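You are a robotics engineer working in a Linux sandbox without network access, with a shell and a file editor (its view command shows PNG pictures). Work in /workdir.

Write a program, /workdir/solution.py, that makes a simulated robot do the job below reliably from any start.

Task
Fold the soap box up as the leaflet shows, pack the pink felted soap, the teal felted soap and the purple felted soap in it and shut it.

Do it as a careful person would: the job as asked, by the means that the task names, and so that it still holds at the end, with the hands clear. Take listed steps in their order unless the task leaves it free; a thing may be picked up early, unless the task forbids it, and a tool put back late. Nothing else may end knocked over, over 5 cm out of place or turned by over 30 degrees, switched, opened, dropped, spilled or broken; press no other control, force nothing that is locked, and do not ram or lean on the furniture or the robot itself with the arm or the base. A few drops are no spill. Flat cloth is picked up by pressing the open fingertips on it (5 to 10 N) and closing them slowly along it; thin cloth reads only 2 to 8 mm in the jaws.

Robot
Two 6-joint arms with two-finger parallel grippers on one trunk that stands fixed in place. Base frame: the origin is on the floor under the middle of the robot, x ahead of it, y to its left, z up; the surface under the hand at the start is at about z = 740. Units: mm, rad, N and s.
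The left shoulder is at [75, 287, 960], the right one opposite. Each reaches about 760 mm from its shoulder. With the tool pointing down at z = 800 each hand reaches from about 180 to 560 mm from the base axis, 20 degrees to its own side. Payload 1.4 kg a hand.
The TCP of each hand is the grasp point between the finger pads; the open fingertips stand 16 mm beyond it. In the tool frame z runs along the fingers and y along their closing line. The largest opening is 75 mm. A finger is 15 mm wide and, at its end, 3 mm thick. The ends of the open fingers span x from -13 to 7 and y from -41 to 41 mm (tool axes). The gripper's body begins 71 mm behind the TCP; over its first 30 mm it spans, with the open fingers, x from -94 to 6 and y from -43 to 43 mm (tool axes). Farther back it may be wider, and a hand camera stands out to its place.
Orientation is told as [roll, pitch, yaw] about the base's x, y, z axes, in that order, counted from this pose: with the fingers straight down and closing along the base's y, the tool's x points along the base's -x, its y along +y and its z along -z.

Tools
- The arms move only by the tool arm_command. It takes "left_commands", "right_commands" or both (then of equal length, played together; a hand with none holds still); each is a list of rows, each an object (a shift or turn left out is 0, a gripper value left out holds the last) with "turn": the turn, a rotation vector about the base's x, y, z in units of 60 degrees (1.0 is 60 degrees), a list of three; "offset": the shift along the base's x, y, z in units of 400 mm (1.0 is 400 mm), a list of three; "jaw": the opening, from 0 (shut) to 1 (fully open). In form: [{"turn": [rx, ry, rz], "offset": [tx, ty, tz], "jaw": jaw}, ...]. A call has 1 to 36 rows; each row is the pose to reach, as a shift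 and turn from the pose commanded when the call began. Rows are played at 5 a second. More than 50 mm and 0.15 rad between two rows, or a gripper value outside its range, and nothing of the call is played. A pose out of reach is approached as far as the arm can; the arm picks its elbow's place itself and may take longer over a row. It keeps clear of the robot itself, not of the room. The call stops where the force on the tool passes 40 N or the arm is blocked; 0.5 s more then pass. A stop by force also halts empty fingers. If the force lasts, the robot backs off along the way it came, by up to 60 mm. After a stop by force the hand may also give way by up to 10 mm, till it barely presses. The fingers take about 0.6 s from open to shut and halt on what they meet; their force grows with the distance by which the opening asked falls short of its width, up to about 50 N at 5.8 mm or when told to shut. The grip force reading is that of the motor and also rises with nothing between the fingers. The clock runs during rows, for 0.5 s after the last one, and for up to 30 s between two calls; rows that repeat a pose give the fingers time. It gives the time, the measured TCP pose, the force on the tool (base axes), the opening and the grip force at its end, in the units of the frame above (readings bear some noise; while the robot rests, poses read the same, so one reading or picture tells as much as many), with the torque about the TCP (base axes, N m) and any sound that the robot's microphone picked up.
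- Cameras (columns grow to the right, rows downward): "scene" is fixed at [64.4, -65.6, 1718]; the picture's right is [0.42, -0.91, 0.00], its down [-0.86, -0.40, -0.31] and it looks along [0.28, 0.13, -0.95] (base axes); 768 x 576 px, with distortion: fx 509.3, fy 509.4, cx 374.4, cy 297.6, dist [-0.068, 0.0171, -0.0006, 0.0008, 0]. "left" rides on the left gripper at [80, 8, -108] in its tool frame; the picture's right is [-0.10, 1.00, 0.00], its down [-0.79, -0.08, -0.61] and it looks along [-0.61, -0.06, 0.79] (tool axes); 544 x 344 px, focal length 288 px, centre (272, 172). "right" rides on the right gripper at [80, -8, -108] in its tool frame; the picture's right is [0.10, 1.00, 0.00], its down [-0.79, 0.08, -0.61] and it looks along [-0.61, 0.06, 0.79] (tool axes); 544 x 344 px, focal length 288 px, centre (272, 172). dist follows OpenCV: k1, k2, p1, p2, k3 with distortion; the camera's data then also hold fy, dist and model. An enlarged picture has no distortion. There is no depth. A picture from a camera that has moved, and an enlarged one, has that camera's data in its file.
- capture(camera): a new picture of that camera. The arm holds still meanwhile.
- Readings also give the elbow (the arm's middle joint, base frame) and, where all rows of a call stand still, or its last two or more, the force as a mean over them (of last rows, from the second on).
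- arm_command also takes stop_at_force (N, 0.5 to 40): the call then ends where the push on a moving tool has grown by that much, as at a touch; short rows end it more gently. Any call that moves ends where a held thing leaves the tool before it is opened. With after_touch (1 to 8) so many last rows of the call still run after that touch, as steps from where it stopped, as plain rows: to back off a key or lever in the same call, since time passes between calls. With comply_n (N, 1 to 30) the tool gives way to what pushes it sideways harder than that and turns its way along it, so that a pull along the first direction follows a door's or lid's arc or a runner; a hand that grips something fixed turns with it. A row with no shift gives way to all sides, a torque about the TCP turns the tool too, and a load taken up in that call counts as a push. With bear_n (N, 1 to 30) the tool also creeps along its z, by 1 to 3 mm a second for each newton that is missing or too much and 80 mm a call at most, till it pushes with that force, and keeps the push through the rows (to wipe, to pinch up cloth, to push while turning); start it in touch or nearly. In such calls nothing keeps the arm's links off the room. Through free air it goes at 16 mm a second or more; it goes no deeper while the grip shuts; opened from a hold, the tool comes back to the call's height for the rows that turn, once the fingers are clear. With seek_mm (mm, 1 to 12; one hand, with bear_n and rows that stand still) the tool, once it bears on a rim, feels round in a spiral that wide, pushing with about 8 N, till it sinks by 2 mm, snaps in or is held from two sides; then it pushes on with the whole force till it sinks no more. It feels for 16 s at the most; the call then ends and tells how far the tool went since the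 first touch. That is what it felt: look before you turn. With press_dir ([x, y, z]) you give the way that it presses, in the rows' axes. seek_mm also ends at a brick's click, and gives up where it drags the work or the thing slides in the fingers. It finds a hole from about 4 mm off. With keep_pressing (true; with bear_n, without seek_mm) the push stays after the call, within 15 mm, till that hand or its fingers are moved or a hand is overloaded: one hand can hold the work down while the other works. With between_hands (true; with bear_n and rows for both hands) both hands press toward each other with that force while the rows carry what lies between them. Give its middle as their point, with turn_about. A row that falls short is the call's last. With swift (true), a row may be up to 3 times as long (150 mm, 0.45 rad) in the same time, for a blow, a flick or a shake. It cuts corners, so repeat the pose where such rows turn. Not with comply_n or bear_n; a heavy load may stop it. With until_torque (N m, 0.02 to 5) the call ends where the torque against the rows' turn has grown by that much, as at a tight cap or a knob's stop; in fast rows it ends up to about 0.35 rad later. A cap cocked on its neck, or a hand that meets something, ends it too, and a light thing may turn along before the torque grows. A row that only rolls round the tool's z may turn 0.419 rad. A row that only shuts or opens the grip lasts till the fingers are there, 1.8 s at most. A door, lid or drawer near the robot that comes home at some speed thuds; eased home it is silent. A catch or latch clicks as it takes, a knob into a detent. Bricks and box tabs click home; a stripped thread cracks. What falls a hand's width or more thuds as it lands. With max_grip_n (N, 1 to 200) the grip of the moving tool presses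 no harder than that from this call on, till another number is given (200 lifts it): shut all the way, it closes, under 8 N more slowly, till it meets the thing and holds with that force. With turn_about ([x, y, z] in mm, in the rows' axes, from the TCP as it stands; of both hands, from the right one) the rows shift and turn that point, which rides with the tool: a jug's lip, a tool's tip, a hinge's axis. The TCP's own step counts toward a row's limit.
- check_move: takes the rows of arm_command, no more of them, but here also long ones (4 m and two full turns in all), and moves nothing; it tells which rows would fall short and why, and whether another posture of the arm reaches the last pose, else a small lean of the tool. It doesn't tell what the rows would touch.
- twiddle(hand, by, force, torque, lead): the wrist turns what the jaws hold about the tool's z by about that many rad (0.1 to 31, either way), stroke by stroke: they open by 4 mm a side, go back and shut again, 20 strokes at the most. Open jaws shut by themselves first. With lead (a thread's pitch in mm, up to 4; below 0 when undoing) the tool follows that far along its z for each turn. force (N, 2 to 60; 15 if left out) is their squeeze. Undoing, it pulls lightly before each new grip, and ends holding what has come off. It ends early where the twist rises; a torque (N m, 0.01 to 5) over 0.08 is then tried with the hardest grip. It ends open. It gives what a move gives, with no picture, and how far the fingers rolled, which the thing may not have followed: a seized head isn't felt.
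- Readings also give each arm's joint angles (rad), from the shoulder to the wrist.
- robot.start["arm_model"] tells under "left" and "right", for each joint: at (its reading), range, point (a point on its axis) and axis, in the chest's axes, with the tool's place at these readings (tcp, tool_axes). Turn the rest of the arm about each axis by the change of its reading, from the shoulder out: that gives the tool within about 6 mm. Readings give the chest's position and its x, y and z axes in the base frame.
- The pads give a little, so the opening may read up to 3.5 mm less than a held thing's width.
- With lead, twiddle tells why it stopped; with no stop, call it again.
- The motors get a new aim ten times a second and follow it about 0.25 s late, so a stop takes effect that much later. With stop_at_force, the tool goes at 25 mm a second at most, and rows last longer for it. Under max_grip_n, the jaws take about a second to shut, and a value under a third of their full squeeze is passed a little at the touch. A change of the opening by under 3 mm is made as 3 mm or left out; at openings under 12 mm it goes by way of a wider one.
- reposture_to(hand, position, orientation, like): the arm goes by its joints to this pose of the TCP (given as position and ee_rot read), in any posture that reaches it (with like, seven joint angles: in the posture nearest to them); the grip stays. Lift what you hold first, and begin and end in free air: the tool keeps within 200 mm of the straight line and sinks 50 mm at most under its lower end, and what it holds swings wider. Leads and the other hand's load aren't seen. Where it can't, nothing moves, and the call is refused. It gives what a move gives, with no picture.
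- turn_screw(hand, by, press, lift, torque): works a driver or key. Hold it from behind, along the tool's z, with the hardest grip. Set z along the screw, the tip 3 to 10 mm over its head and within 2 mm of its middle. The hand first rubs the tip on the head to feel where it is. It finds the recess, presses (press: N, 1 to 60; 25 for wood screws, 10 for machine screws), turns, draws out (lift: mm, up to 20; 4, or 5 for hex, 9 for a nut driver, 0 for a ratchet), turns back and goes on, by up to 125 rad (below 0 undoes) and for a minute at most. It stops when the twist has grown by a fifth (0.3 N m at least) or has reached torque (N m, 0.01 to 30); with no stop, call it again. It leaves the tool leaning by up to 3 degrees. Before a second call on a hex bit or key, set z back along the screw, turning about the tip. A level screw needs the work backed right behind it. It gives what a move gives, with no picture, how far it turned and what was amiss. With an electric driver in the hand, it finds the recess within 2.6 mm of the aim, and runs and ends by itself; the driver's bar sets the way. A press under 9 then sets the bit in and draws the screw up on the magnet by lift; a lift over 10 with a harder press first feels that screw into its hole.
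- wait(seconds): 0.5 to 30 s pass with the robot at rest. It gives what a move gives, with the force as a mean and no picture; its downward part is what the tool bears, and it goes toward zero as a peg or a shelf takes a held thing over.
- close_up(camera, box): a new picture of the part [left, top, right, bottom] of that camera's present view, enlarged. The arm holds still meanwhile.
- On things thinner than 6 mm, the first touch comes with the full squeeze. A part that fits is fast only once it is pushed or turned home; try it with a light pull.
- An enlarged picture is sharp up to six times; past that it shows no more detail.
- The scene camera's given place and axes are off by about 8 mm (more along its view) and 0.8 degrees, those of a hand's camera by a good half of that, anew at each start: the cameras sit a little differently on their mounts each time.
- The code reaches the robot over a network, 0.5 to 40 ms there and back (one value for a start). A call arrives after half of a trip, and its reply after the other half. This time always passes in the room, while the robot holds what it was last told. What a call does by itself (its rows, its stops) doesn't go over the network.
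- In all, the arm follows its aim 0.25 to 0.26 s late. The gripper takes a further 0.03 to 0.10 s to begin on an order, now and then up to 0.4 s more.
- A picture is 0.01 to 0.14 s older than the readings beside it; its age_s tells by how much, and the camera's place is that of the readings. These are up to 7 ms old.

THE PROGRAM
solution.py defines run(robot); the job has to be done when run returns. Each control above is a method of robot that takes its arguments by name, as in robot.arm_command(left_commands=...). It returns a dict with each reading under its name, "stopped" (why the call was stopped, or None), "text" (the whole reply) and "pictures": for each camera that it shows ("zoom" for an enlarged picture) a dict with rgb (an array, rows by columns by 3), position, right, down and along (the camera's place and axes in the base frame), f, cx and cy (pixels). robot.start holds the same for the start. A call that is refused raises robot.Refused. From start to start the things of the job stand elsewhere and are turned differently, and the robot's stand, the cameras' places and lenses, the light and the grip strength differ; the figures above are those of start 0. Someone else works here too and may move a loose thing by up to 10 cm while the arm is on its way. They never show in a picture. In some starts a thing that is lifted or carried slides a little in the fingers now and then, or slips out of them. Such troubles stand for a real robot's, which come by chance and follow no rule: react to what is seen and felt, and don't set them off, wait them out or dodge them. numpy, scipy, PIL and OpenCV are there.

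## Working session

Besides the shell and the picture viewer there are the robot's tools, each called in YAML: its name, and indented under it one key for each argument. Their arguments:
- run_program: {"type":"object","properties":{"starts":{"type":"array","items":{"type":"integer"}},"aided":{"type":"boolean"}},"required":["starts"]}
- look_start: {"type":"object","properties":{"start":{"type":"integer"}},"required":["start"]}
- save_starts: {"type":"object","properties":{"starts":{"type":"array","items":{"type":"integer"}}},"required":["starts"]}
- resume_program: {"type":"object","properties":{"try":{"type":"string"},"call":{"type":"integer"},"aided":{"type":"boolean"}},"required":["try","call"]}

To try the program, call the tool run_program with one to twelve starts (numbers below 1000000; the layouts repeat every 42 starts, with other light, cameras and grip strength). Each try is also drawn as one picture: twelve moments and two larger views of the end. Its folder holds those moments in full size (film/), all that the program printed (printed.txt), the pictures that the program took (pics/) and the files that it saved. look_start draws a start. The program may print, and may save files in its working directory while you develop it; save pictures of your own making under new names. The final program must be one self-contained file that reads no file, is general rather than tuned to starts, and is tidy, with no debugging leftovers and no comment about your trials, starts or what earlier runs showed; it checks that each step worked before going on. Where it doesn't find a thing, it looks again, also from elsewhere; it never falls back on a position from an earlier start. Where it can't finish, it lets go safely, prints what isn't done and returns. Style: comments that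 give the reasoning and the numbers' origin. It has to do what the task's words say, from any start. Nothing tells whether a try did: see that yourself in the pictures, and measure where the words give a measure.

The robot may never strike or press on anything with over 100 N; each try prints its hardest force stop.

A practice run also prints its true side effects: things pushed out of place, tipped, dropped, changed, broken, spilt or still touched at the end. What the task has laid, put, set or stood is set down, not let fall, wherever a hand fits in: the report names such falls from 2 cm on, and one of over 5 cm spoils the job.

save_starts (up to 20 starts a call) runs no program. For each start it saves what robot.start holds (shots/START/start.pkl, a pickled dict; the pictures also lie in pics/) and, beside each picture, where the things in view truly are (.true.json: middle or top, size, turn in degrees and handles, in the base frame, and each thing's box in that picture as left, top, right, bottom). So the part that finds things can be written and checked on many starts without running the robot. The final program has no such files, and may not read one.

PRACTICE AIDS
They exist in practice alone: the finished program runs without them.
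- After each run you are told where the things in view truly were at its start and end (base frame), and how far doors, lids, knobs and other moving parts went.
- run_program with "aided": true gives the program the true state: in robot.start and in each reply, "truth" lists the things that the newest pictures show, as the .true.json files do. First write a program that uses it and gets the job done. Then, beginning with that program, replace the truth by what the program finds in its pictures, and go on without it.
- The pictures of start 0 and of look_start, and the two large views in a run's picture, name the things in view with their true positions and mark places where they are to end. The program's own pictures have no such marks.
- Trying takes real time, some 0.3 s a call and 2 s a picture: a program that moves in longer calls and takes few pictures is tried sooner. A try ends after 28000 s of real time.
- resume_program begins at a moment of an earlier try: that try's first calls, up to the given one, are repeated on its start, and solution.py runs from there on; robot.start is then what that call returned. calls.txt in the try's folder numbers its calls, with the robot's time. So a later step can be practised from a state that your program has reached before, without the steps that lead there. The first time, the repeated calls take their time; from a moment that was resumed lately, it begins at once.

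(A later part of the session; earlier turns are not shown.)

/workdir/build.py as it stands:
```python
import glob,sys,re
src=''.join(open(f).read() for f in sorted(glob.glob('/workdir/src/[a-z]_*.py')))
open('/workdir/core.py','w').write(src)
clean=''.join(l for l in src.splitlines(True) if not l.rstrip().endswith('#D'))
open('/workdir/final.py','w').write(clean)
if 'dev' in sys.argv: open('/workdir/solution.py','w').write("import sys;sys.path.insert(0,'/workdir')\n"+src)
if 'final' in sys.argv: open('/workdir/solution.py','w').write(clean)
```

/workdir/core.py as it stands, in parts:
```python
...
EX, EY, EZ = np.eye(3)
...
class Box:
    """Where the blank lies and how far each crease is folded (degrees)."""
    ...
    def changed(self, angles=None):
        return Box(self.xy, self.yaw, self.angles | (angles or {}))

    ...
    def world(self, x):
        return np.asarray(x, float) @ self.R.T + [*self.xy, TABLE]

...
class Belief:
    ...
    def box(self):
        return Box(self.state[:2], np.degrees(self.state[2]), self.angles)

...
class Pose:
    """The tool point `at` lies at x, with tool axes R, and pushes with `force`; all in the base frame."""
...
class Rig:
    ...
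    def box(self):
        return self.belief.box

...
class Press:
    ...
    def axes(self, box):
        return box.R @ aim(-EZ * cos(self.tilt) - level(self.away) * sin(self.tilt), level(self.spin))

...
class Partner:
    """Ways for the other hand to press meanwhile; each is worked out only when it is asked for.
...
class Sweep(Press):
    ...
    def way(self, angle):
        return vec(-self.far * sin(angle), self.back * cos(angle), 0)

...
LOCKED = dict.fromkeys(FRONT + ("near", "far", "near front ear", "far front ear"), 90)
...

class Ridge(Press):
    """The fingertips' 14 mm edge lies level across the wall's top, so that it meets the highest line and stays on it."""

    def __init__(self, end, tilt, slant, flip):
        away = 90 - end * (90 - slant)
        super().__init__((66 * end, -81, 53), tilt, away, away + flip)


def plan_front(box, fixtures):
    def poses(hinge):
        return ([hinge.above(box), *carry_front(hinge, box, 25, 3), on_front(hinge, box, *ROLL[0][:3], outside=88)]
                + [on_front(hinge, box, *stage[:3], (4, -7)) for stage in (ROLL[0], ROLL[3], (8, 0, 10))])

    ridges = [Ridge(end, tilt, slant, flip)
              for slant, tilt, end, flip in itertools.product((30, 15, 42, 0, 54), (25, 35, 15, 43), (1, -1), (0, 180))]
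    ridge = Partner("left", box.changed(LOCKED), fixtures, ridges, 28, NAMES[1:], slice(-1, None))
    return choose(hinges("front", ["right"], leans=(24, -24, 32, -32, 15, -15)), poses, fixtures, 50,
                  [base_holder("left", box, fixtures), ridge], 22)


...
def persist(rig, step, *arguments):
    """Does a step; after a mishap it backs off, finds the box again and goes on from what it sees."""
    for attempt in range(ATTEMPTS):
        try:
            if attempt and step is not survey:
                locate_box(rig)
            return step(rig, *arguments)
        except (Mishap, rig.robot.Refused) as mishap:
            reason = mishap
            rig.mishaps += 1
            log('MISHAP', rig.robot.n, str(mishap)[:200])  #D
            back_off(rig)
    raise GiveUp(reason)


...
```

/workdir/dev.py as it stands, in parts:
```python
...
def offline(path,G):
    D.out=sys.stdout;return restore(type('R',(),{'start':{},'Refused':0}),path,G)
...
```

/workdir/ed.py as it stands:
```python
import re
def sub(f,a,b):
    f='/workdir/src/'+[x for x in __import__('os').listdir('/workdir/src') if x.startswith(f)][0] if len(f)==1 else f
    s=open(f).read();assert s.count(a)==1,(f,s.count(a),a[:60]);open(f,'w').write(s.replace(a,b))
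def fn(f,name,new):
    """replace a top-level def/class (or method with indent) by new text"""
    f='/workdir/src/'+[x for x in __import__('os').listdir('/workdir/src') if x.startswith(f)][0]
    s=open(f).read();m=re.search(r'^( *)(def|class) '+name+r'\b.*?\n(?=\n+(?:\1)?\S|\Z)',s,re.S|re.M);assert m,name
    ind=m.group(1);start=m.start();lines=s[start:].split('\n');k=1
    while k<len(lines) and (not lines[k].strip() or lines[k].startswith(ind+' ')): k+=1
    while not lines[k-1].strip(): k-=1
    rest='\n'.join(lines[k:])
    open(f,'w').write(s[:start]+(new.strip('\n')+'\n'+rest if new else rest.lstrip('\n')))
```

```bash
cd /workdir && cat > e.py <<'EOF'
from ed import *
sub('f','''class Ridge(Press):
    """The fingertips' 14 mm edge lies level across the wall's top, so that it meets the highest line and stays on it."""

    def __init__(self, end, tilt, slant, flip):
        away = 90 - end * (90 - slant)
        super().__init__((66 * end, -81, 53), tilt, away, away + flip)
''','''class Ridge(Press):
    """The middle of the fingertips' 14 mm edge presses on the front wall's top, near one of its ends."""

    def __init__(self, u, tilt, away, twist):
        super().__init__((u, -81, 53), tilt, away, away + twist)
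        _, self.across, self.slope = abs(self.axes(Box((0, 0), 0))[:, 0])

    def pose(self, box, press=0, up=0):
        return Pose(box.world(self.spot) + EZ * up, self.axes(box), force=-EZ * press)


# The top is 7 mm wide. An edge that lies nearly level across it meets its highest line and stays on it.
RIDGES = [Ridge(*way) for way in itertools.product((73, -66), (25, 35, 15, 43), range(30, 151, 15), range(0, 360, 20))]
RIDGES = sorted((way for way in RIDGES if way.across > 0.55 and way.slope < 0.32), key=lambda way: way.slope - way.across / 2)
''')
sub('f','''    ridges = [Ridge(end, tilt, slant, flip)
              for slant, tilt, end, flip in itertools.product((30, 15, 42, 0, 54), (25, 35, 15, 43), (1, -1), (0, 180))]
    ridge = Partner("left", box.changed(LOCKED), fixtures, ridges, 28,''','''    ridge = Partner("left", box.changed(LOCKED), fixtures, RIDGES, 28,''')
EOF
python3 e.py && python3 build.py dev && cat > t.py <<'EOF'
import core,dev,time,numpy as np
from core import *
print(len(RIDGES))
for s in (1,10,11,12,14,18,23,24,28):
    rig=dev.offline(f'098_start{s}/s5',vars(core));t=time.time()
    p=plan_front(rig.box,rig.fixtures);print(s,rig.box.xy.round(),round(rig.box.yaw),round(p.margin,1),*map(dev.brief,(p.site,*p.partners)),round(time.time()-t,1))
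EOF
python3 t.py; cat chain.py; cat src/g_pack.py
```

```text
408
1 [447. 171.] 4 6.6 {'along': 0, 'flip': -1, 'lean': 24, 'roll': 35} {'tilt': 30, 'away': 90, 'spin': 60} {'tilt': 43, 'away': 135, 'spin': 155, 'across': 1, 'slope': 0} 0.3
10 [367. 249.] -6 10.5 {'along': 0, 'flip': -1, 'lean': 32, 'roll': 35} {'tilt': 30, 'away': 90, 'spin': 60} {'tilt': 25, 'away': 60, 'spin': 400, 'across': 1, 'slope': 0} 0.4
11 [440. 124.] -11 11.7 {'along': 0, 'flip': -1, 'lean': 15, 'roll': 35} {'tilt': 30, 'away': 90, 'spin': 60} {'tilt': 43, 'away': 120, 'spin': 140, 'across': 1, 'slope': 0} 0.3
12 [395. 126.] -5 12.6 {'along': 0, 'flip': -1, 'lean': 32, 'roll': 35} {'tilt': 30, 'away': 90, 'spin': 60} {'tilt': 25, 'away': 60, 'spin': 400, 'across': 1, 'slope': 0} 0.4
14 [381. 127.] -5 12.6 {'along': 0, 'flip': -1, 'lean': 32, 'roll': 35} {'tilt': 30, 'away': 90, 'spin': 60} {'tilt': 25, 'away': 60, 'spin': 400, 'across': 1, 'slope': 0} 0.4
18 [367. 194.] -11 1.4 {'along': 0, 'flip': -1, 'lean': 32, 'roll': 35} {'tilt': 30, 'away': 90, 'spin': 60} {'tilt': 15, 'away': 45, 'spin': 385, 'across': 1, 'slope': 0} 0.4
23 [360. 131.] -12 -2.0 {'along': 0, 'flip': -1, 'lean': 24, 'roll': 35} {'tilt': 30, 'away': 90, 'spin': 60} {'tilt': 25, 'away': 60, 'spin': 400, 'across': 1, 'slope': 0} 0.4
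24 [328. 189.] -7 -11.8 {'along': 0, 'flip': -1, 'lean': 15, 'roll': 35} {'tilt': 30, 'away': 90, 'spin': 60} {'tilt': 35, 'away': 60, 'spin': 400, 'across': 1, 'slope': 0} 0.4
28 [396. 123.] -7 9.2 {'along': 0, 'flip': -1, 'lean': 32, 'roll': 35} {'tilt': 30, 'away': 90, 'spin': 60} {'tilt': 35, 'away': 75, 'spin': 415, 'across': 1, 'slope': 0} 0.4
import sys,pickle,time,core,dev,io
from core import *
from lay import truth as tr
G=vars(core)
def rect_dist(c,yaw,half):
    R=turn(EZ,yaw)[:2,:2]
    return lambda x: np.linalg.norm(np.maximum(abs((x[:,:2]-c)@R)-half,0),axis=1)
def one(s):
    st=pickle.load(open(f'shots/{s}/start.pkl','rb'));T=tr(s)
    v=View(st['pictures']['scene'],'scene',1,0);v.balance(white_balance([v]))
    v.cover(np.vstack([arm_spheres(h,np.array(st[h+'_joint angles'])[[0,1,3,4,5,6]]) for h in HANDS]))
    lf=find_leaflet(v);BENCH['edge']=bench_edge(v,bare_bench(v))
    if 'leaflet' in T: lf=Spot(1,vec(*T['leaflet']['centre'][:2])-[48,0],T['leaflet']['yaw']+90)
    so=[T[c+' felted soap'] for c in SOAPS if c+' felted soap' in T]
    tray=rect_dist(np.mean([t['centre'][:2] for t in so],0),so[0]['yaw'],vec(65,135))
    leaf=rect_dist(lf.xy+[40,0],lf.yaw,vec(40,210))
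    G['free_bench']=lambda *a:(lambda x:np.minimum(tray(x),leaf(x)))
    class R:
        fixtures=leaflet_spheres(lf);home=None;bare=None
        box=Box(T['soap box']['centre'][:2],T['soap box']['yaw'])
        park=observe=look=lambda *a,**k:None
    r=R();out=[f'{s} e{BENCH["edge"]:.0f} lf{lf.xy[0]:.0f}({lf.quality:.1f})']
    def mv(k):
        def f(rig,t,*a):
            rig.box=t;out.append(f'[{k}{t.xy[0]:.0f},{t.xy[1]:.0f},{t.yaw:.0f}]')
        return f
    G['drag'],G['slide']=mv('d'),mv('S')
    def need(tag,m,then={}):
        make_room(r,m);x=m(r.box,r.fixtures)
        if x<2: out.append(f'{tag}:{x:.0f}')
        r.box=r.box.changed(then)
    def panel(rig,n,end=86):
        for st_,a in ((prise,27),(overbend,72),(flatten,end)): need(n+st_.__name__[:2],lambda b,f:plan_stroke(b,f,n,st_).margin,{n:a})
    G['fold_upright']=panel
    fold_sides(r)
    for n in ('far front ear','near front ear','far back ear','near back ear'): need(dev.short(n),lambda b,f:plan_ear(b,f,n).margin,{n:92})
    need('top',lambda b,f:plan_stroke(b,f,'top',prise).margin,{'top':25})
    need('front',lambda b,f:plan_front(b,f).margin,dict.fromkeys(FRONT,90))
    need('flap',lambda b,f:plan_stroke(b,f,'flap',prise).margin,{'flap':25})
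    need('back',lambda b,f:plan_back(b,f).margin,{'flap':42,'back':5})
    panel(r,'near wing',94);panel(r,'far wing',94)
    need('fin',room_to_finish)
    print(*out,flush=True)
dev.D.out=io.StringIO()
for s in map(int,sys.argv[1:]):
    try: one(s)
    except Exception as e: print(s,'ERR',repr(e))


# ---------------------------------------------------------------- packing

# Places (u, v, yaw) that leave room for the fingers between the soaps, and for wings and flap round them.
SEATS = [(0, 41, 0), (35, -29, 90), (-35, -29, 90)]
# A soap's middle when it lies on the tray or in the box.
SOAP_Z = TABLE + 15


class Grasp:
    """Poses across a soap's short side. The hand leans along the soap; the fingers may roll a little across it."""

    def __init__(self, flip, lean, rolls, turned):
        self.flip, self.lean, self.rolls, self.turned = flip, lean, rolls, turned

    def pose(self, xy, yaw, roll, up):
        R = turn(EZ, yaw) @ turn(EX, roll) @ turn(EY, self.lean) @ aim(-EZ, EY * self.flip)
        return Pose([*xy, SOAP_Z + up], R, (0, 0, 10))

    def take(self, spot, up=0):
        return self.pose(spot.xy, spot.yaw, self.rolls[0], up)

    def put(self, box, seat, up=0):
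        return self.pose(box.world([*seat[:2], 0])[:2], box.yaw + seat[2] + self.turned, self.rolls[1], up)


def plan_grasp(box, fixtures, spot, seat, hands=HANDS):
    """A grasp that suits where a soap lies and its seat, or the one of them that is given."""
    def poses(grasp):
        return [pose for up in (0, 80) for pose in (spot and grasp.take(spot, up), seat and grasp.put(box, seat, up)) if pose]

    options = [(abs(lean) / 6 + (abs(a) + abs(b)) / 3 + 4 * (hand == "left"), hand, Grasp(flip, lean, (a, b), turned))
               for hand, flip, lean, a, b, turned in itertools.product(
                   hands, (1, -1), (0, 12, -12, 24, -24, 34, -34), (0, 8, -8), (0, 8, -8), (0, 180))]
    # The baskets on the bench are 50 mm high.
    return choose(options, poses, np.vstack([fixtures, card_spheres(box)]), 62, floor=48)


def locate_soaps(rig):
    """Looks for the soaps with the scene camera, then with the hands' cameras over the box and the bench."""
    rig.park()
    view, spots = rig.look("scene"), dict.fromkeys(SOAPS, Spot(0, None, 0))
    for x, y in [(330, -200), rig.box.xy, *itertools.product((560, 330), (-100, -380, 250)), (None, None)]:
        spots = {colour: max(spot, find_soap(view, colour, SOAP_Z), key=lambda s: s.quality) for colour, spot in spots.items()}
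        if x is None or min(spot.quality for spot in spots.values()) > 0.5:
            break
        hand = "right" if y < 100 else "left"
        if poses := viewpoints(rig, hand, vec(x, y, TABLE)):
            rig.park(OTHER[hand])
            rig.travel(hand, poses[len(poses) // 2])
            view = rig.look(hand)
    log('  spots', *[(round(s.quality * 100), s.xy) for s in spots.values()])  #D
    for colour, spot in spots.items():
        if spot.quality < 0.36:
            raise Mishap("the " + colour + " soap is not to be seen")
    return spots


def look_at_soap(rig, hand, colour, spot, z=SOAP_Z):
    """The soap as the hand's camera has it, with the yaw that is nearest to the expected one."""
    found = find_soap(rig.look(hand), colour, z, spot.xy)
    found = found._replace(yaw=spot.yaw + (found.yaw - spot.yaw + 90) % 180 - 90)
    log('  soap', colour, found.quality * 100, found.xy, found.yaw, 'expected', spot.xy, spot.yaw, [(t['centre'], t['yaw']) for n, t in rig.robot.new.items() if colour in n])  #D
    return found


def draw_nearer(rig, colour, spot):
    """The shut fingers hook a soap that is too far for a grasp: pressed from above, it would take the tray along."""
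    way, out = turn(EZ, spot.yaw) @ EY, vec(*spot.xy - shoulder("right")[:2], 0)
    way = way * np.sign(way @ out) if abs(way @ unit(out)) > 0.8 else unit(out)

    def poses(site, at=spot):
        R = aim(way * sin(site[0]) - EZ * cos(site[0]), way * site[1])
        behind = Pose(vec(*at.xy, SOAP_Z - 1) + way * 38, R)
        # A grasp reaches 550 mm from the shoulder.
        return [behind.shifted(EZ * 60), behind.shifted(EZ * 24), behind, behind.shifted(way * min(525 - way @ out, -40))]

    options = [(tilt / 10, "right", (tilt, flip)) for tilt in (30, 37, 44, 51, 58) for flip in (1, -1)]
    site = feasible(choose(options, poses, rig.fixtures, 0), "the " + colour + " soap").site
    rig.travel("right", poses(site)[0], jaw=0)
    found = look_at_soap(rig, "right", colour, spot)
    if found.quality < 0.3 or np.linalg.norm(found.xy - spot.xy) > 30:
        return
    _, over, behind, end = poses(site, found)
    rig.move("right", over, speed=6)
    rig.settle("right", 1.5)
    rig.move("right", behind, end, speed=6)
    rig.move("right", end.shifted(way * 14 + EZ * 10), end.shifted(way * 14 + EZ * 50))


def set_down(rig, hand, pose):
    rig.move(hand, pose.shifted(EZ * 10))
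    rig.settle(hand, 1.5)
    rig.move(hand, pose.shifted(-EZ), speed=6)
    rig.grip(hand, 57)
    rig.move(hand, pose.shifted(EZ * 80), speed=15)


def move_soap(rig, colour, spot, seat):
    """Takes a soap to its seat; returns whether it is seen to lie there."""
    _, hand, grasp, _ = feasible(plan_grasp(rig.box, rig.fixtures, spot, seat), "the " + colour + " soap")
    rig.park(OTHER[hand])
    rig.travel(hand, grasp.take(spot, 80), jaw=66)
    found = look_at_soap(rig, hand, colour, spot)
    if found.quality < 0.35 or np.linalg.norm(found.xy - spot.xy) > 35 or abs(found.yaw - spot.yaw) > 25:
        return False
    rig.move(hand, grasp.take(found, 30))
    rig.settle(hand, 1.5)
    rig.move(hand, grasp.take(found), speed=8)
    # Felt gives: at 20 N the soap reads 47 to 48 mm.
    if rig.pose(hand, (0, 0, 10)).x[2] > SOAP_Z + 7 or not 40 < rig.grip(hand, 0, 20, rows=6) < 56:
        draw_out(rig, hand, 66, 0, 70)
        return False
    try:
        rig.move(hand, grasp.take(found, 80))
        rig.travel(hand, grasp.put(rig.box, seat, 80), carrying=True)
        if rig.opening(hand) < 35:
            raise Mishap("the " + colour + " soap has slipped")
        rig.observe(hand)
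        # The soap may have slid along the fingers.
        pose, here = grasp.put(rig.box, seat), rig.pose(hand, (0, 0, 10)).x
        held = look_at_soap(rig, hand, colour, Spot(0, here[:2], rig.box.yaw + seat[2]), here[2])
        length = turn(EZ, rig.box.yaw + seat[2]) @ EX
        slid = np.clip((held.xy - here[:2]) @ length[:2], -25, 25) * (held.quality > 0.3)
        set_down(rig, hand, pose.shifted(-length * slid))
    except Mishap:
        if 35 < rig.opening(hand) and rig.jaw[hand] == 0:
            rig.travel(hand, grasp.take(found, 80), carrying=True)
            set_down(rig, hand, grasp.take(found))
        raise
    placed = look_at_soap(rig, hand, colour, Spot(0, pose.x[:2], rig.box.yaw + seat[2]))
    return placed.quality > 0.28 and np.linalg.norm(placed.xy - pose.x[:2]) < 13


def next_place(rig, colour, spots, seat):
    """The seat; or, if no grasp suits both ends of the way, a place at which the grasp can be changed."""
    box, spot = rig.box, spots[colour]

    def margin(start, end):
        return plan_grasp(box, rig.fixtures, start, end).margin

    def stops():
        if not rig.seated:
            yield from SEATS[:0:-1]
        room = free_bench(rig.look("scene"), box, rig.bare)
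        taken = np.vstack([card_points(box)[:, :2], *(other.xy for other in spots.values())])
        places = [vec(x, y) for x, y in itertools.product(range(330, 511, 45), range(-340, 1, 48))]
        places = [xy for xy in places if xy[0] > BENCH["edge"] + 70 and room(xy[None]) > 70 and cdist([xy], taken).min() > 105]
        for xy in sorted(places, key=lambda xy: np.linalg.norm(xy - [400, -130]))[:5]:
            yield from ((*box.local([*xy, 0])[:2], yaw) for yaw in (90, 45, 135, 0))

    best, top = seat, margin(spot, seat)
    for stop in stops() if top < 4 else ():
        there = Spot(1, box.world([*stop[:2], 0])[:2], box.yaw + stop[2])
        if np.linalg.norm(there.xy - spot.xy) > 30 and (first := margin(spot, stop)) > top + 3:
            both = min(first, margin(there, seat)) - 3
            best, top = (stop, both) if both > top else (best, top)
        if top >= 4:
            break
    return best


def pack(rig):
    """Nearest first, which clears the tray for sliding the farther ones; one that lies askew in the box before all."""
    def margin(colour, seat):
        return plan_grasp(rig.box, rig.fixtures, spots[colour], seat).margin

    last = None
    for _ in range(14):
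        make_room(rig, room_to_finish)
        spots = locate_soaps(rig)
        in_box = {colour: abs(rig.box.local([*spot.xy, 0])[:2]).max() < 70 for colour, spot in spots.items()}
        rig.seated = {colour: seat for colour, seat in rig.seated.items() if in_box[colour]}
        if len(rig.seated) == len(SOAPS):
            return
        last = colour = min((colour for colour in SOAPS if colour not in rig.seated), key=lambda colour: (
            not in_box[colour], colour != last, np.linalg.norm(spots[colour].xy - shoulder("right")[:2])))
        if spots[colour].xy[0] > 520 and margin(colour, None) < 6:
            draw_nearer(rig, colour, spots[colour])
            continue
        free = [seat for seat in SEATS if seat not in rig.seated.values()]
        seat = free[0] if free[0] == SEATS[0] else max(free, key=lambda seat: min(margin(colour, seat), ENOUGH))
        place = next_place(rig, colour, spots, seat)
        if move_soap(rig, colour, spots[colour], place) and place == seat:
            rig.seated[colour] = seat
    raise Mishap("the soaps will not go in")


# ---------------------------------------------------------------- shutting

LID_STATES = ([(back, lid) for back in between(0, 90) for lid in (back / 8, back / 2, back)]
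              + [(90, lid) for lid in between(12, 90)])


def lever(hinge, box, angle, force=0):
    """The shut fingers are behind the lid, which has swung by this angle; first the back wall turns, then the lid."""
    reach = np.interp(angle, [125, 160], [140, 65])
    place = vec(0, CARD / 2) + WALL * heading(min(angle, 90)) + reach * heading(angle) + 2.5 * heading(angle - 90)
    roll, lean = (np.interp(angle, [30, 90, 160], keys) for keys in ([-58, -40, -45], [-42, -28, -15]))
    return hinge.tip(box, place, roll, 0, 0, heading(angle + 90) * force * 140 / reach, lean + hinge.lean)


def behind(hinge, box, outside, up, press=0):
    """The shut fingers stand on the table this far behind the back wall, as a stop for the box."""
    return hinge.tip(box, (-outside, up), -18, 0, 0, (0, -press), hinge.lean - 10)


def on_lid(hinge, box, rise, back, roll, opening, force=(0, 0)):
    """One fingertip is on the lid, `back` mm behind the flap; the lid rises to the front by this angle."""
    place = vec(2 * HALF, WALL + CARD / 2) + (LID - back) * heading(rise) + CARD / 2 * heading(rise + 90)
    return hinge.tip(box, place, roll, opening, -1, force)


def tucking(hinge, box, rise, force=3):
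    """The other finger lies flat on the flap and holds it at 110 degrees, so that its edge clears the front wall."""
    return on_lid(hinge, box, rise, 52, rise - 20, 50, -force * heading(rise))


def plan_lever(box, fixtures):
    def poses(hinge):
        return ([lever(hinge, box, 8).withdrawn(30), *(lever(hinge, box, a, 1.2) for a in (8, 30, 60, 90, 125, 160)),
                 behind(hinge, box, 6, 1.5, 12)])

    return choose(hinges("back", ["left"], leans=(0, 10, -10, 20, -20, 32)), poses, fixtures, 0)


def plan_tuck(box, fixtures, back):
    def poses(hinge):
        return [on_lid(hinge, box, 20, 36, 0, 75).shifted(EZ * 50), tucking(hinge, box, 19), tucking(hinge, box, 9),
                on_lid(hinge, box, 0, 48, -1, 75, (0, -6))]

    other = [arm_spheres("left", pose.joints("left"), 0) for pose in (lever(back, box, 160), behind(back, box, 6, 1.5))]
    return choose(hinges("front", ["right"]), poses, np.vstack([fixtures, *other]), 70)


def room_to_finish(box, fixtures):
    """The margin of a place for all that remains once the wings are up."""
    margin, _, back, _ = plan_lever(box, fixtures)
    if margin < -20:
        return margin
    return min(margin, plan_tuck(box, fixtures, back).margin, plan_flap(box, fixtures).margin,
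               *(plan_grasp(box, fixtures, None, seat, ["right"]).margin - 4 for seat in SEATS[1:]))


def swing_lid(rig, hinge):
    """Pushes the lid over until it is 20 degrees short of shut; the wings go inside the walls on the way."""
    box = rig.box
    start = max(box.angles["back"] + box.angles["lid"] - 8, 1)
    first = lever(hinge, box, start)
    rig.travel("left", first.withdrawn(30), jaw=0)
    rig.unsure = {BACK: LID_STATES}
    rig.move("left", first)
    rig.move("left", *(lever(hinge, box, a, 1.2) for a in np.linspace(start, 160, int((160 - start) / 5) + 2)[1:]), speed=15)
    rig.belief.angles |= {"back": 90, "lid": 70}


def tuck_flap(rig, hinge, back):
    """The right hand takes the lid over and leads the flap in; the left one keeps the box from sliding."""
    box = rig.box
    rig.move("right", on_lid(hinge, box, 19, 36, 0, 75))
    rig.settle("right", 1.5)
    here = rig.pose("left")
    rig.move("left", here, here.shifted(box.R @ [0, 10, 20]), behind(back, box, 20, 75), behind(back, box, 14, 10), speed=15)
    rig.settle("left")
    rig.move("left", *(behind(back, box, 6, 1.5, press) for press in (0, 4, 12)), speed=4)
    truth(rig, f'stop {hinge.felt(rig, "right")} {hinge.felt(rig, "right", 1)}', 'right')  #D
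    keep(rig, 'stop')  #D
    rig.move("right", tucking(hinge, box, 19), jaw=50, speed=4)
    truth(rig, f'in {hinge.felt(rig, "right")} {hinge.felt(rig, "right", 1)}', 'right')  #D
    rig.move("right", *(tucking(hinge, box, rise) for rise in (16, 13, 10, 8)), speed=4)
    truth(rig, f'down {hinge.felt(rig, "right")} {hinge.felt(rig, "right", 1)}', 'right')  #D
    rig.move("right", tucking(hinge, box, 8, 0), speed=6)
    rig.move("right", on_lid(hinge, box, 7, 48, -2, 75), jaw=75, speed=3)
    rig.move("right", *(on_lid(hinge, box, 0, 48, -1, 75, (0, -press)) for press in (2, 6)), speed=4)
    truth(rig, f'home {hinge.felt(rig, "right")} {hinge.felt(rig, "right", 1)}', 'right')  #D
    rig.wait(3)
    rest = on_lid(hinge, box, 0, 48, -1, 75)
    rig.move("right", rest, rest.shifted(EZ * 35), speed=2)
    draw_out(rig, "left", back=40)


def is_shut(box):
    return box.angles["back"] > 84 and box.angles["back"] + box.angles["lid"] > 176


def shut(rig):
    for _ in range(4):
        if is_shut(rig.box):
            return
        if lid_height(rig.box) < 18:
            fold_flap(rig, SOAP_SIZE[2] + 2)
        if rig.box.angles["back"] < 45:
            make_room(rig, room_to_finish)
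        back = feasible(plan_lever(rig.box, rig.fixtures), "the lid").site
        hinge = feasible(plan_tuck(rig.box, rig.fixtures, back), "the flap").site
        rig.park("right")
        swing_lid(rig, back)
        rig.travel("right", on_lid(hinge, rig.box, 20, 36, 0, 75).shifted(EZ * 50), jaw=75)
        rig.unsure = {("lid",): between(30, 80)}
        rig.observe("right")
        rig.unsure = {BACK: LID_STATES}
        if rig.box.angles["lid"] < 58:
            raise Mishap("the wings have caught on the walls")
        tuck_flap(rig, hinge, back)
        rig.belief.angles["flap"] = 85
        hover(rig, "right", on_lid(hinge, rig.box, 20, 0, 0, 75).shifted(EZ * 50))
    if not is_shut(rig.box):
        raise Mishap("the lid does not stay shut")
```

```bash
cd /workdir && cat dev.py; cat lg2.sh; cat tr.sh
```

```text
import pickle,time,sys,traceback
import numpy as np,cv2
np.set_printoptions(precision=1,suppress=True,linewidth=200)
from card import NAMES as _N
TN={'soap box '+v:k.replace('F',' front ear').replace('B',' back ear').replace('W',' wing') for k,v in _N.items()}
class D: out=None;last={};n=0;t0=time.process_time()
def log(*a):
    if D.out is None: D.out=open('log.txt','w')
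    print(*[round(float(x),1) if isinstance(x,(float,np.floating)) else x for x in a],file=D.out,flush=True)
class Spy:
    """logs odd texts, counts calls, keeps truth"""
    def __init__(s,r,n=0): s._r=r;s.n=n;s.start=r.start;s.T={};s.Refused=r.Refused;s.note(r.start)
    def note(s,d):
        s.new={t['name']:t for t in d.get('truth',[])};s.T.update(s.new)
    def __getattr__(s,k):
        def f(**kw):
            d=getattr(s._r,k)(**kw);s.n+=1
            if k in('capture','close_up'): s.note(d)
            else:
                x=[l[:200].replace('; the commanded pose is now the measured one','') for l in d['text'].split('\n') if not l.startswith(('left_','right_','chest','t:','stops so far','left joints allow','right joints allow'))]
                if x and k=='arm_command': log('  TEXT',s.n,x)
            return d
        return f
short=lambda k:''.join(w[0] for w in k.split()).upper() if ' ' in k else k
def true_angles(rig): return {TN[k]:t['now'] for k,t in rig.robot.T.items() if k in TN}
def truth(rig,tag='',cam=None):
    if cam and rig.robot.T: rig.robot.capture(camera=cam)
    b=rig.robot.T.get('soap box');a=true_angles(rig);ch={k:v for k,v in a.items() if abs(v-D.last.get(k,0))>1.5};D.last.update(ch)
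    log(rig.robot.n,tag,'(%d %d %d%s)'%(*b['centre'][:2],b['yaw'],' tilt %d'%b['tilt'] if b.get('tilt') else '') if b else '',' '.join(f'{short(k)}={v:.0f}' for k,v in ch.items()))
def pack_view(v):
    d={k:x for k,x in v.__dict__.items() if k not in('tan','light','raw')};d['rgb']=cv2.imencode('.png',np.clip(v.rgb,0,255).astype(np.uint8))[1];d['covered']=cv2.imencode('.png',v.covered)[1];return d
def unpack(d,View):
    v=View.__new__(View);v.__dict__.update(d);s=v.rgb=cv2.imdecode(d['rgb'],1).astype(np.float32);v.covered=cv2.imdecode(d['covered'],0)
    v.tan=s[...,0]-s[...,1];v.light=s[...,0]+s[...,1]+8;return v
def seen(rig,views,new,ratio):
    b=new.box;T=true_angles(rig);U=[n for c in rig.unsure for n in c]
    pickle.dump(([pack_view(v) for v in views],rig.belief.__dict__,dict(rig.unsure),T,rig.robot.T.get('soap box')),open(f'v{rig.robot.n:04d}.pkl','wb'))
    odd=' '.join('!%s=%.0f'%(short(k),b.angles[k]) for k in T if abs(T[k]-b.angles[k])>6 and k not in U)
    truth(rig,'  seen %.0f %.0f %.0f %s %s %.2f |'%(*b.xy,b.yaw,' '.join('%s=%.0f'%(short(k),b.angles[k]) for k in U),odd,ratio))
class Box_: pass
def keep(rig,name):
    d={k:v for k,v in rig.__dict__.items() if k!='robot'};d['edge']=type(rig).view.__globals__['BENCH']['edge'];d['reading']={k:v for k,v in rig.reading.items() if k!='pictures'}
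    class P(pickle.Pickler):
        def persistent_id(s,o): return o.__name__ if isinstance(o,type) and o.__module__==type(rig).__module__ else None
    P(open(name+'.pkl','wb')).dump((d,rig.robot.n));log('KEEP',name,'call',rig.robot.n,'cpu %d'%(time.process_time()-D.t0))
def restore(robot,path,G):
    class U(pickle.Unpickler):
        def persistent_load(s,k): return G[k]
    d,n=U(open('/workdir/runs/'+path+'.pkl','rb')).load();rig=G['Rig'].__new__(G['Rig']);rig.__dict__.update(d);rig.robot=Spy(robot,n)
    for h in rig.sent:
        if isinstance(rig.sent[h],tuple): rig.sent[h]=rig.asked[h]+rig.lead[h]
    B=rig.belief
    if len(B.state)==33:
        i=np.r_[0:9,15:27,33:45];s=np.zeros(45);s[i]=B.state;c=np.diag(np.r_[[1]*3,np.tile([1]*6+[9]*3+[1e-5]*3+[1]*6,2),[1]*6]*1.);c[np.ix_(i,i)]=B.cov;B.state,B.cov=s,c
        for h in rig.parks: rig.parks[h]=rig.parks[h]-B.arm_errors(h)[:6]
    rig.believe(B);G['BENCH']['edge']=rig.edge
    if not hasattr(rig,'flattened'): rig.flattened=set()
    if not hasattr(rig,'mishaps'): rig.mishaps=0
    if not hasattr(rig,'bare'): rig.bare=np.zeros((191,321),bool)
    return rig
def offline(path,G):
    D.out=sys.stdout;return restore(type('R',(),{'start':{},'Refused':0}),path,G)
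def overlay(G,box,view,name,s=2):
    im=cv2.resize(np.clip(view.rgb,0,255).astype(np.uint8),None,fx=s,fy=s,interpolation=cv2.INTER_CUBIC)
    _,_,px,_,backed=G['visible_edges'](box,view)
    for p,b in zip(px,backed): cv2.circle(im,tuple(int(round(x)) for x in (p+.5)*s-.5),1,(0,80,255) if b else (255,0,0),-1)
    cv2.imwrite(name,im[...,::-1])
def dev_run(robot,G):
    import json,os
    cfg=json.load(open('/workdir/cfg.json'));first=0;G['ATTEMPTS']=cfg.get('attempts',2)
    if 'resume' in cfg:
        a,b=cfg['resume'].split('/');rig=restore(robot,(a if '_' in a else a+'_'+os.getcwd().split('_')[-1])+'/'+b,G);first=cfg['step']
        if 'code' in cfg: exec(open('/workdir/'+cfg['code']).read(),G|{'rig':rig})
    else: rig=G['Rig'](Spy(robot))
    for k,(name,*step) in enumerate(G['STEPS']):
        if k<first or k>cfg.get('last',99): continue
        log('STEP',k,name)
        try: G['persist'](rig,*step)
        except G['GiveUp'] as e: log('GIVEUP',e);return
        except Exception: log('CRASH',traceback.format_exc()[-900:]);return
        keep(rig,'s%d'%k)
    if 'after' in cfg: exec(open('/workdir/'+cfg['after']).read(),G|{'rig':rig})
    if 'last' not in cfg: G['back_off'](rig);rig.wait(5);truth(rig,'END','scene');log('DONE t',rig.reading['t'])

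def trace(rig,hands):
    from scipy.spatial.transform import Rotation
    if not hasattr(D,'tr'): D.tr=open('trace.txt','w')
    who=[f.name for f in traceback.extract_stack() if f.name not in('trace','together','follow','move','grip')][-1]
    f=lambda x:' '.join('%5.1f'%k for k in x);b=rig.box
    for h in hands:
        g=rig.goal[h];p=rig.pose(h,g.at)
        print('%d %-10s %s goal %s off %s turn %s F %s push %s jaw %.0f/%.1f %.0fN |%.0f|'%(rig.robot.n,who[:10],h[0],f(b.local(g.x)),f((p.x-g.x)@b.R),f(np.degrees(Rotation.from_matrix(p.R@g.R.T).as_rotvec())@b.R),f(g.force@b.R),f(rig.push(h,g.at)@b.R),rig.jaw[h],rig.opening(h),rig.reading[h+'_gripper_force'],np.linalg.norm(rig.reading[h+'_contact_force'])),file=D.tr,flush=True)

def brief(s):
    if isinstance(s,tuple): return [brief(x) for x in s]
    if not hasattr(s,'__dict__'): return s
    s=getattr(s,'hinge',s)
    return {k: (round(float(v)) if np.isscalar(v) else v) for k, v in vars(s).items() if (np.isscalar(v) and not isinstance(v, str)) or k=='rolls'}
#!/bin/bash
# lg2.sh RUN fromRegex [width]
cat runs/$1/log.txt | sed -n "/$2/,\$p" | grep -v -e 'feel' -e 'left the tool' -e KEEP | sed "s/{'along'/{a/; s/'flip'/f/; s/'lean'/l/; s/'roll'/r/; s/ !top=90 !inner=90//; s/array//; s/; the commanded.*//; s/'//g" | cut -c1-${3:-150}
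#!/bin/bash
awk -v a=$2 -v b=$3 '$1>=a && $1<=b' /workdir/runs/$1/trace.txt | sed -E 's/ +/ /g; s/ goal/ g/; s/ turn/ t/; s/ push/ p/; s/ jaw/ j/; s/\.0 / /g'
```

```bash
cd /workdir && cat > e.py <<'EOF'
from ed import *
sub('h','''        except (Mishap, rig.robot.Refused) as mishap:
            reason = mishap
''','''        except Exception as mishap:
            # A refused call or a fit that breaks down on a poor picture is met in the same way.
            reason = mishap
            if not isinstance(mishap, (Mishap, rig.robot.Refused)): log('CRASH', traceback.format_exc()[-900:])  #D
''')
EOF
python3 e.py && python3 build.py dev && echo '{"attempts":5}' > cfg.json && rm -rf src_bak16 && cp -r src src_bak16
```

```text
(no output)
```

run_program:
  starts: [4,7,10,12,13,14,16,18,23,24,33,37]
  aided: true

```text
start 4: the program ran to its end; ended at 2375 s after 1154 calls; force stops 0; side effects: none; picture: runs/099_start4/film.png
truly, at the start (base frame, mm): soap box middle [302.0, 13.0, 741.0], turned -21.0 degrees; pink felted soap middle [301.0, -274.0, 755.0], turned -83.0 degrees; soap box inside top [303.0, 15.0, 743.0], turned -21.0 degrees; teal felted soap middle [386.0, -264.0, 755.0], turned -83.0 degrees; purple felted soap middle [470.0, -254.0, 755.0], turned -83.0 degrees; soap tray middle [386.0, -264.0, 746.0], turned -83.0 degrees; soap box left side middle [200.0, 54.0, 741.0], turned to 0.0 degrees (shut 90.0, open 0.0); soap box front wall middle [262.0, -89.0, 741.0], turned to -0.0 degrees (shut 90.0, open 0.0); soap box back wall middle [343.0, 116.0, 741.0], turned to -0.0 degrees (shut 90.0, open 0.0); soap box wall top middle [252.0, -114.0, 741.0], turned to -0.0 degrees (shut 90.0, open 0.0); soap box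 right side middle [405.0, -27.0, 741.0], turned to 0.0 degrees (shut 90.0, open 0.0); soap box left front ear middle [159.0, -51.0, 741.0], turned to -0.0 degrees (shut 90.0, open 0.0); soap box inner wall middle [243.0, -139.0, 741.0], turned to 0.0 degrees (shut 90.0, open 0.0); soap box left back ear middle [240.0, 156.0, 741.0], turned to 0.0 degrees (shut 90.0, open 0.0); soap box right front ear middle [364.0, -131.0, 741.0], turned to -0.0 degrees (shut 90.0, open 0.0); soap box right back ear middle [445.0, 75.0, 741.0], turned to 0.0 degrees (shut 90.0, open 0.0)
truly, at the end (base frame, mm): soap box middle [381.0, 135.0, 741.0], turned -4.0 degrees; pink felted soap middle [384.0, 176.0, 754.0], turned 176.0 degrees; soap box inside top [382.0, 137.0, 743.0], turned -4.0 degrees; teal felted soap middle [386.0, -264.0, 755.0], turned -83.0 degrees; purple felted soap middle [470.0, -254.0, 755.0], turned -83.0 degrees; soap box left lid wing middle [316.0, 355.0, 778.0], turned to 95.8 degrees (shut 90.0, open 0.0); soap box lid flap middle [402.0, 434.0, 790.0], turned to 66.6 degrees (shut 90.0, open 0.0); soap box lid middle [396.0, 349.0, 760.0], turned to -0.7 degrees (shut 90.0, open 0.0); soap box left back ear middle [326.0, 219.0, 765.0], turned to 98.5 degrees (shut 90.0, open 0.0); soap box right lid wing middle [477.0, 344.0, 778.0], turned to 92.8 degrees (shut 90.0, open 0.0); soap box back wall middle [389.0, 245.0, 745.0], turned to 8.7 degrees (shut 90.0, open 0.0); soap tray middle [386.0, -264.0, 746.0], turned -83.0 degrees; soap box left side middle [295.0, 141.0, 765.0], turned to 89.0 degrees (shut 90.0, open 0.0); napkin basket middle [520.0, -560.0, 765.0], turned -90.0 degrees; soap box right back ear middle [448.0, 211.0, 765.0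], turned to 97.8 degrees (shut 90.0, open 0.0)
truly, parts that move: soap box left side turns from 90 (shut) to 0 (open) degrees: 0 at the start, 0 to 150.7 on the way, 89 at the end; soap box front wall turns from 90 (shut) to 0 (open) degrees: -0 at the start, -0.1 to 91 on the way, 89.4 at the end; soap box back wall turns from 90 (shut) to 0 (open) degrees: -0 at the start, -0.1 to 88.1 on the way, 8.7 at the end; soap box wall top turns from 90 (shut) to 0 (open) degrees: -0 at the start, -0 to 86 on the way, 84.8 at the end; soap box right side turns from 90 (shut) to 0 (open) degrees: 0 at the start, 0 to 137.7 on the way, 88.9 at the end; soap box left front ear turns from 90 (shut) to 0 (open) degrees: -0 at the start, -44.4 to 143.6 on the way, 89.6 at the end; soap box inner wall turns from 90 (shut) to 0 (open) degrees: 0 at the start, -0.5 to 124.7 on the way, 94.3 at the end; soap box left back ear turns from 90 (shut) to 0 (open) degrees: 0 at the start, -44.4 to 168.5 on the way, 98.5 at the end

start 7: the program ran to its end; ended at 2166 s after 1180 calls; force stops 0; side effects: felted soap pink on the floor; felted soap teal on the floor; felted soap purple on the floor; picture: runs/099_start7/film.png
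truly, at the start (base frame, mm): soap box middle [487.0, 129.0, 741.0], turned 32.0 degrees; pink felted soap middle [469.0, -190.0, 755.0], turned -84.0 degrees; soap box inside top [486.0, 131.0, 743.0], turned 32.0 degrees; teal felted soap middle [554.0, -181.0, 755.0], turned -84.0 degrees; purple felted soap middle [638.0, -172.0, 755.0], turned -84.0 degrees; soap box left back ear middle [336.0, 164.0, 741.0], turned to 0.0 degrees (shut 90.0, open 0.0); soap box left side middle [394.0, 71.0, 741.0], turned to 0.0 degrees (shut 90.0, open 0.0); soap box left lid wing middle [286.0, 261.0, 741.0], turned to 0.0 degrees (shut 90.0, open 0.0); soap box back wall middle [428.0, 223.0, 741.0], turned to -0.0 degrees (shut 90.0, open 0.0); soap box lid middle [373.0, 312.0, 741.0], turned to -0.0 degrees (shut 90.0, open 0.0); soap box left front ear middle [453.0, -24.0, 741.0], turned to -0.0 degrees (shut 90.0, open 0.0); soap box front wall middle [546.0, 36.0, 741.0], turned to -0.0 degrees (shut 90.0, open 0.0); soap box right back ear middle [522.0, 281.0, 741.0], turned to 0.0 degrees (shut 90.0, open 0.0); soap box wall top middle [560.0, 13.0, 741.0], turned to -0.0 degrees (shut 90.0, open 0.0); soap box lid flap middle [319.0, 397.0, 741.0], turned to 0.0 degrees (shut 90.0, open 0.0); soap box right side middle [580.0, 188.0, 741.0], turned to -0.0 degrees (shut 90.0, open 0.0)
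truly, at the end (base frame, mm): soap box middle [283.0, 169.0, 85.0], turned -158.0 degrees; pink felted soap middle [326.0, 236.0, 11.0], turned -167.0 degrees; soap box inside top [282.0, 170.0, 83.0], turned -158.0 degrees; teal felted soap middle [272.0, 182.0, 23.0], turned -138.0 degrees
truly, parts that move: soap box left back ear turns from 90 (shut) to 0 (open) degrees: 0 at the start, -11 to 164.7 on the way, 96 at the end; soap box left side turns from 90 (shut) to 0 (open) degrees: 0 at the start, 0 to 139.8 on the way, 88.6 at the end; soap box left lid wing turns from 90 (shut) to 0 (open) degrees: 0 at the start, 0 to 159.6 on the way, 94.9 at the end; soap box back wall turns from 90 (shut) to 0 (open) degrees: -0 at the start, -0.3 to 90.7 on the way, 18 at the end; soap box lid turns from 90 (shut) to 0 (open) degrees: -0 at the start, -2.9 to 8.8 on the way, -0.7 at the end; soap box left front ear turns from 90 (shut) to 0 (open) degrees: -0 at the start, -11 to 139.6 on the way, 89.6 at the end; soap box front wall turns from 90 (shut) to 0 (open) degrees: -0 at the start, -0.1 to 92.7 on the way, 89.5 at the end; soap box right back ear turns from 90 (shut) to 0 (open) degrees: 0 at the start, -8.4 to 164.3 on the way, 95.8 at the end

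start 10: the program ran to its end; ended at 1208 s after 663 calls; force stops 0; side effects: none; picture: runs/099_start10/film.png
truly, at the start (base frame, mm): soap box middle [384.0, 286.0, 741.0], turned -6.0 degrees; pink felted soap middle [277.0, -59.0, 755.0], turned -82.0 degrees; soap box inside top [384.0, 288.0, 743.0], turned -6.0 degrees; teal felted soap middle [361.0, -46.0, 755.0], turned -82.0 degrees; purple felted soap middle [445.0, -34.0, 755.0], turned -82.0 degrees; soap tray middle [361.0, -46.0, 746.0], turned -82.0 degrees; soap box left side middle [275.0, 297.0, 741.0], turned to 0.0 degrees (shut 90.0, open 0.0); soap box left front ear middle [264.0, 185.0, 741.0], turned to -0.0 degrees (shut 90.0, open 0.0); soap box front wall middle [373.0, 177.0, 741.0], turned to -0.0 degrees (shut 90.0, open 0.0); soap box wall top middle [371.0, 150.0, 741.0], turned to -0.0 degrees (shut 90.0, open 0.0); soap box inner wall middle [368.0, 124.0, 741.0], turned to 0.0 degrees (shut 90.0, open 0.0); soap box left back ear middle [286.0, 406.0, 741.0], turned to 0.0 degrees (shut 90.0, open 0.0); soap box back wall middle [395.0, 396.0, 741.0], turned to -0.0 degrees (shut 90.0, open 0.0); soap box right side middle [494.0, 275.0, 741.0], turned to 0.0 degrees (shut 90.0, open 0.0); soap box right front ear middle [483.0, 164.0, 741.0], turned to -0.0 degrees (shut 90.0, open 0.0); soap box right back ear middle [505.0, 385.0, 741.0], turned to 0.0 degrees (shut 90.0, open 0.0)
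truly, at the end (base frame, mm): soap box middle [376.0, 238.0, 742.0], turned -2.0 degrees; pink felted soap middle [277.0, -59.0, 755.0], turned -82.0 degrees; soap box inside top [376.0, 239.0, 743.0], turned -2.0 degrees; teal felted soap middle [361.0, -46.0, 755.0], turned -82.0 degrees; purple felted soap middle [445.0, -34.0, 755.0], turned -82.0 degrees; soap box left lid wing middle [284.0, 459.0, 742.0], turned to 0.1 degrees (shut 90.0, open 0.0); soap box left back ear middle [313.0, 319.0, 770.0], turned to 98.3 degrees (shut 90.0, open 0.0); soap box lid flap middle [387.0, 553.0, 742.0], turned to 0.0 degrees (shut 90.0, open 0.0); soap box lid middle [384.0, 453.0, 741.0], turned to 0.0 degrees (shut 90.0, open 0.0); soap box left side middle [285.0, 241.0, 765.0], turned to 78.5 degrees (shut 90.0, open 0.0); soap box back wall middle [380.0, 348.0, 741.0], turned to -0.0 degrees (shut 90.0, open 0.0)
truly, parts that move: soap box left side turns from 90 (shut) to 0 (open) degrees: 0 at the start, 0 to 142.2 on the way, 78.5 at the end; soap box left front ear turns from 90 (shut) to 0 (open) degrees: -0 at the start, -17.3 to 151.5 on the way, 89 at the end; soap box front wall turns from 90 (shut) to 0 (open) degrees: -0 at the start, -0.2 to 94.3 on the way, 53.8 at the end; soap box wall top turns from 90 (shut) to 0 (open) degrees: -0 at the start, -5.3 to 26.5 on the way, 4 at the end; soap box inner wall turns from 90 (shut) to 0 (open) degrees: 0 at the start, -0.1 to 58.9 on the way, 24.3 at the end; soap box left back ear turns from 90 (shut) to 0 (open) degrees: 0 at the start, -17.3 to 168.2 on the way, 98.3 at the end; soap box back wall turns from 90 (shut) to 0 (open) degrees: -0 at the start, -2.1 to 1.9 on the way, -0 at the end;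 soap box right side turns from 90 (shut) to 0 (open) degrees: 0 at the start, 0 to 147.4 on the way, 77.5 at the end

start 12: the program ran to its end; ended at 2975 s after 1564 calls; force stops 1, the hardest at 40 N; side effects: felted soap teal was dropped, not set down; felted soap purple was dropped, not set down; teal felted soap was let fall 9 cm into its place; purple felted soap was let fall 8 cm into its place; picture: runs/099_start12/film.png
truly, at the start (base frame, mm): soap box middle [430.0, 87.0, 741.0], turned 3.0 degrees; pink felted soap middle [366.0, -332.0, 755.0], turned 0.0 degrees; soap box inside top [430.0, 89.0, 743.0], turned 3.0 degrees; teal felted soap middle [365.0, -247.0, 755.0], turned 0.0 degrees; purple felted soap middle [365.0, -162.0, 755.0], turned 0.0 degrees; soap box left side middle [320.0, 81.0, 741.0], turned to 0.0 degrees (shut 90.0, open 0.0); soap tray middle [365.0, -247.0, 746.0], turned 0.0 degrees; soap box left back ear middle [315.0, 191.0, 741.0], turned to 0.0 degrees (shut 90.0, open 0.0); soap box left front ear middle [327.0, -31.0, 741.0], turned to -0.0 degrees (shut 90.0, open 0.0); soap box back wall middle [424.0, 197.0, 741.0], turned to -0.0 degrees (shut 90.0, open 0.0); soap box front wall middle [436.0, -23.0, 741.0], turned to -0.0 degrees (shut 90.0, open 0.0); soap box wall top middle [438.0, -50.0, 741.0], turned to -0.0 degrees (shut 90.0, open 0.0); soap box inner wall middle [439.0, -76.0, 741.0], turned to 0.0 degrees (shut 90.0, open 0.0); soap box left lid wing middle [318.0, 300.0, 741.0], turned to 0.0 degrees (shut 90.0, open 0.0); soap box right side middle [540.0, 93.0, 741.0], turned to 0.0 degrees (shut 90.0, open 0.0); soap box lid middle [419.0, 302.0, 741.0],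 turned to 0.0 degrees (shut 90.0, open 0.0)
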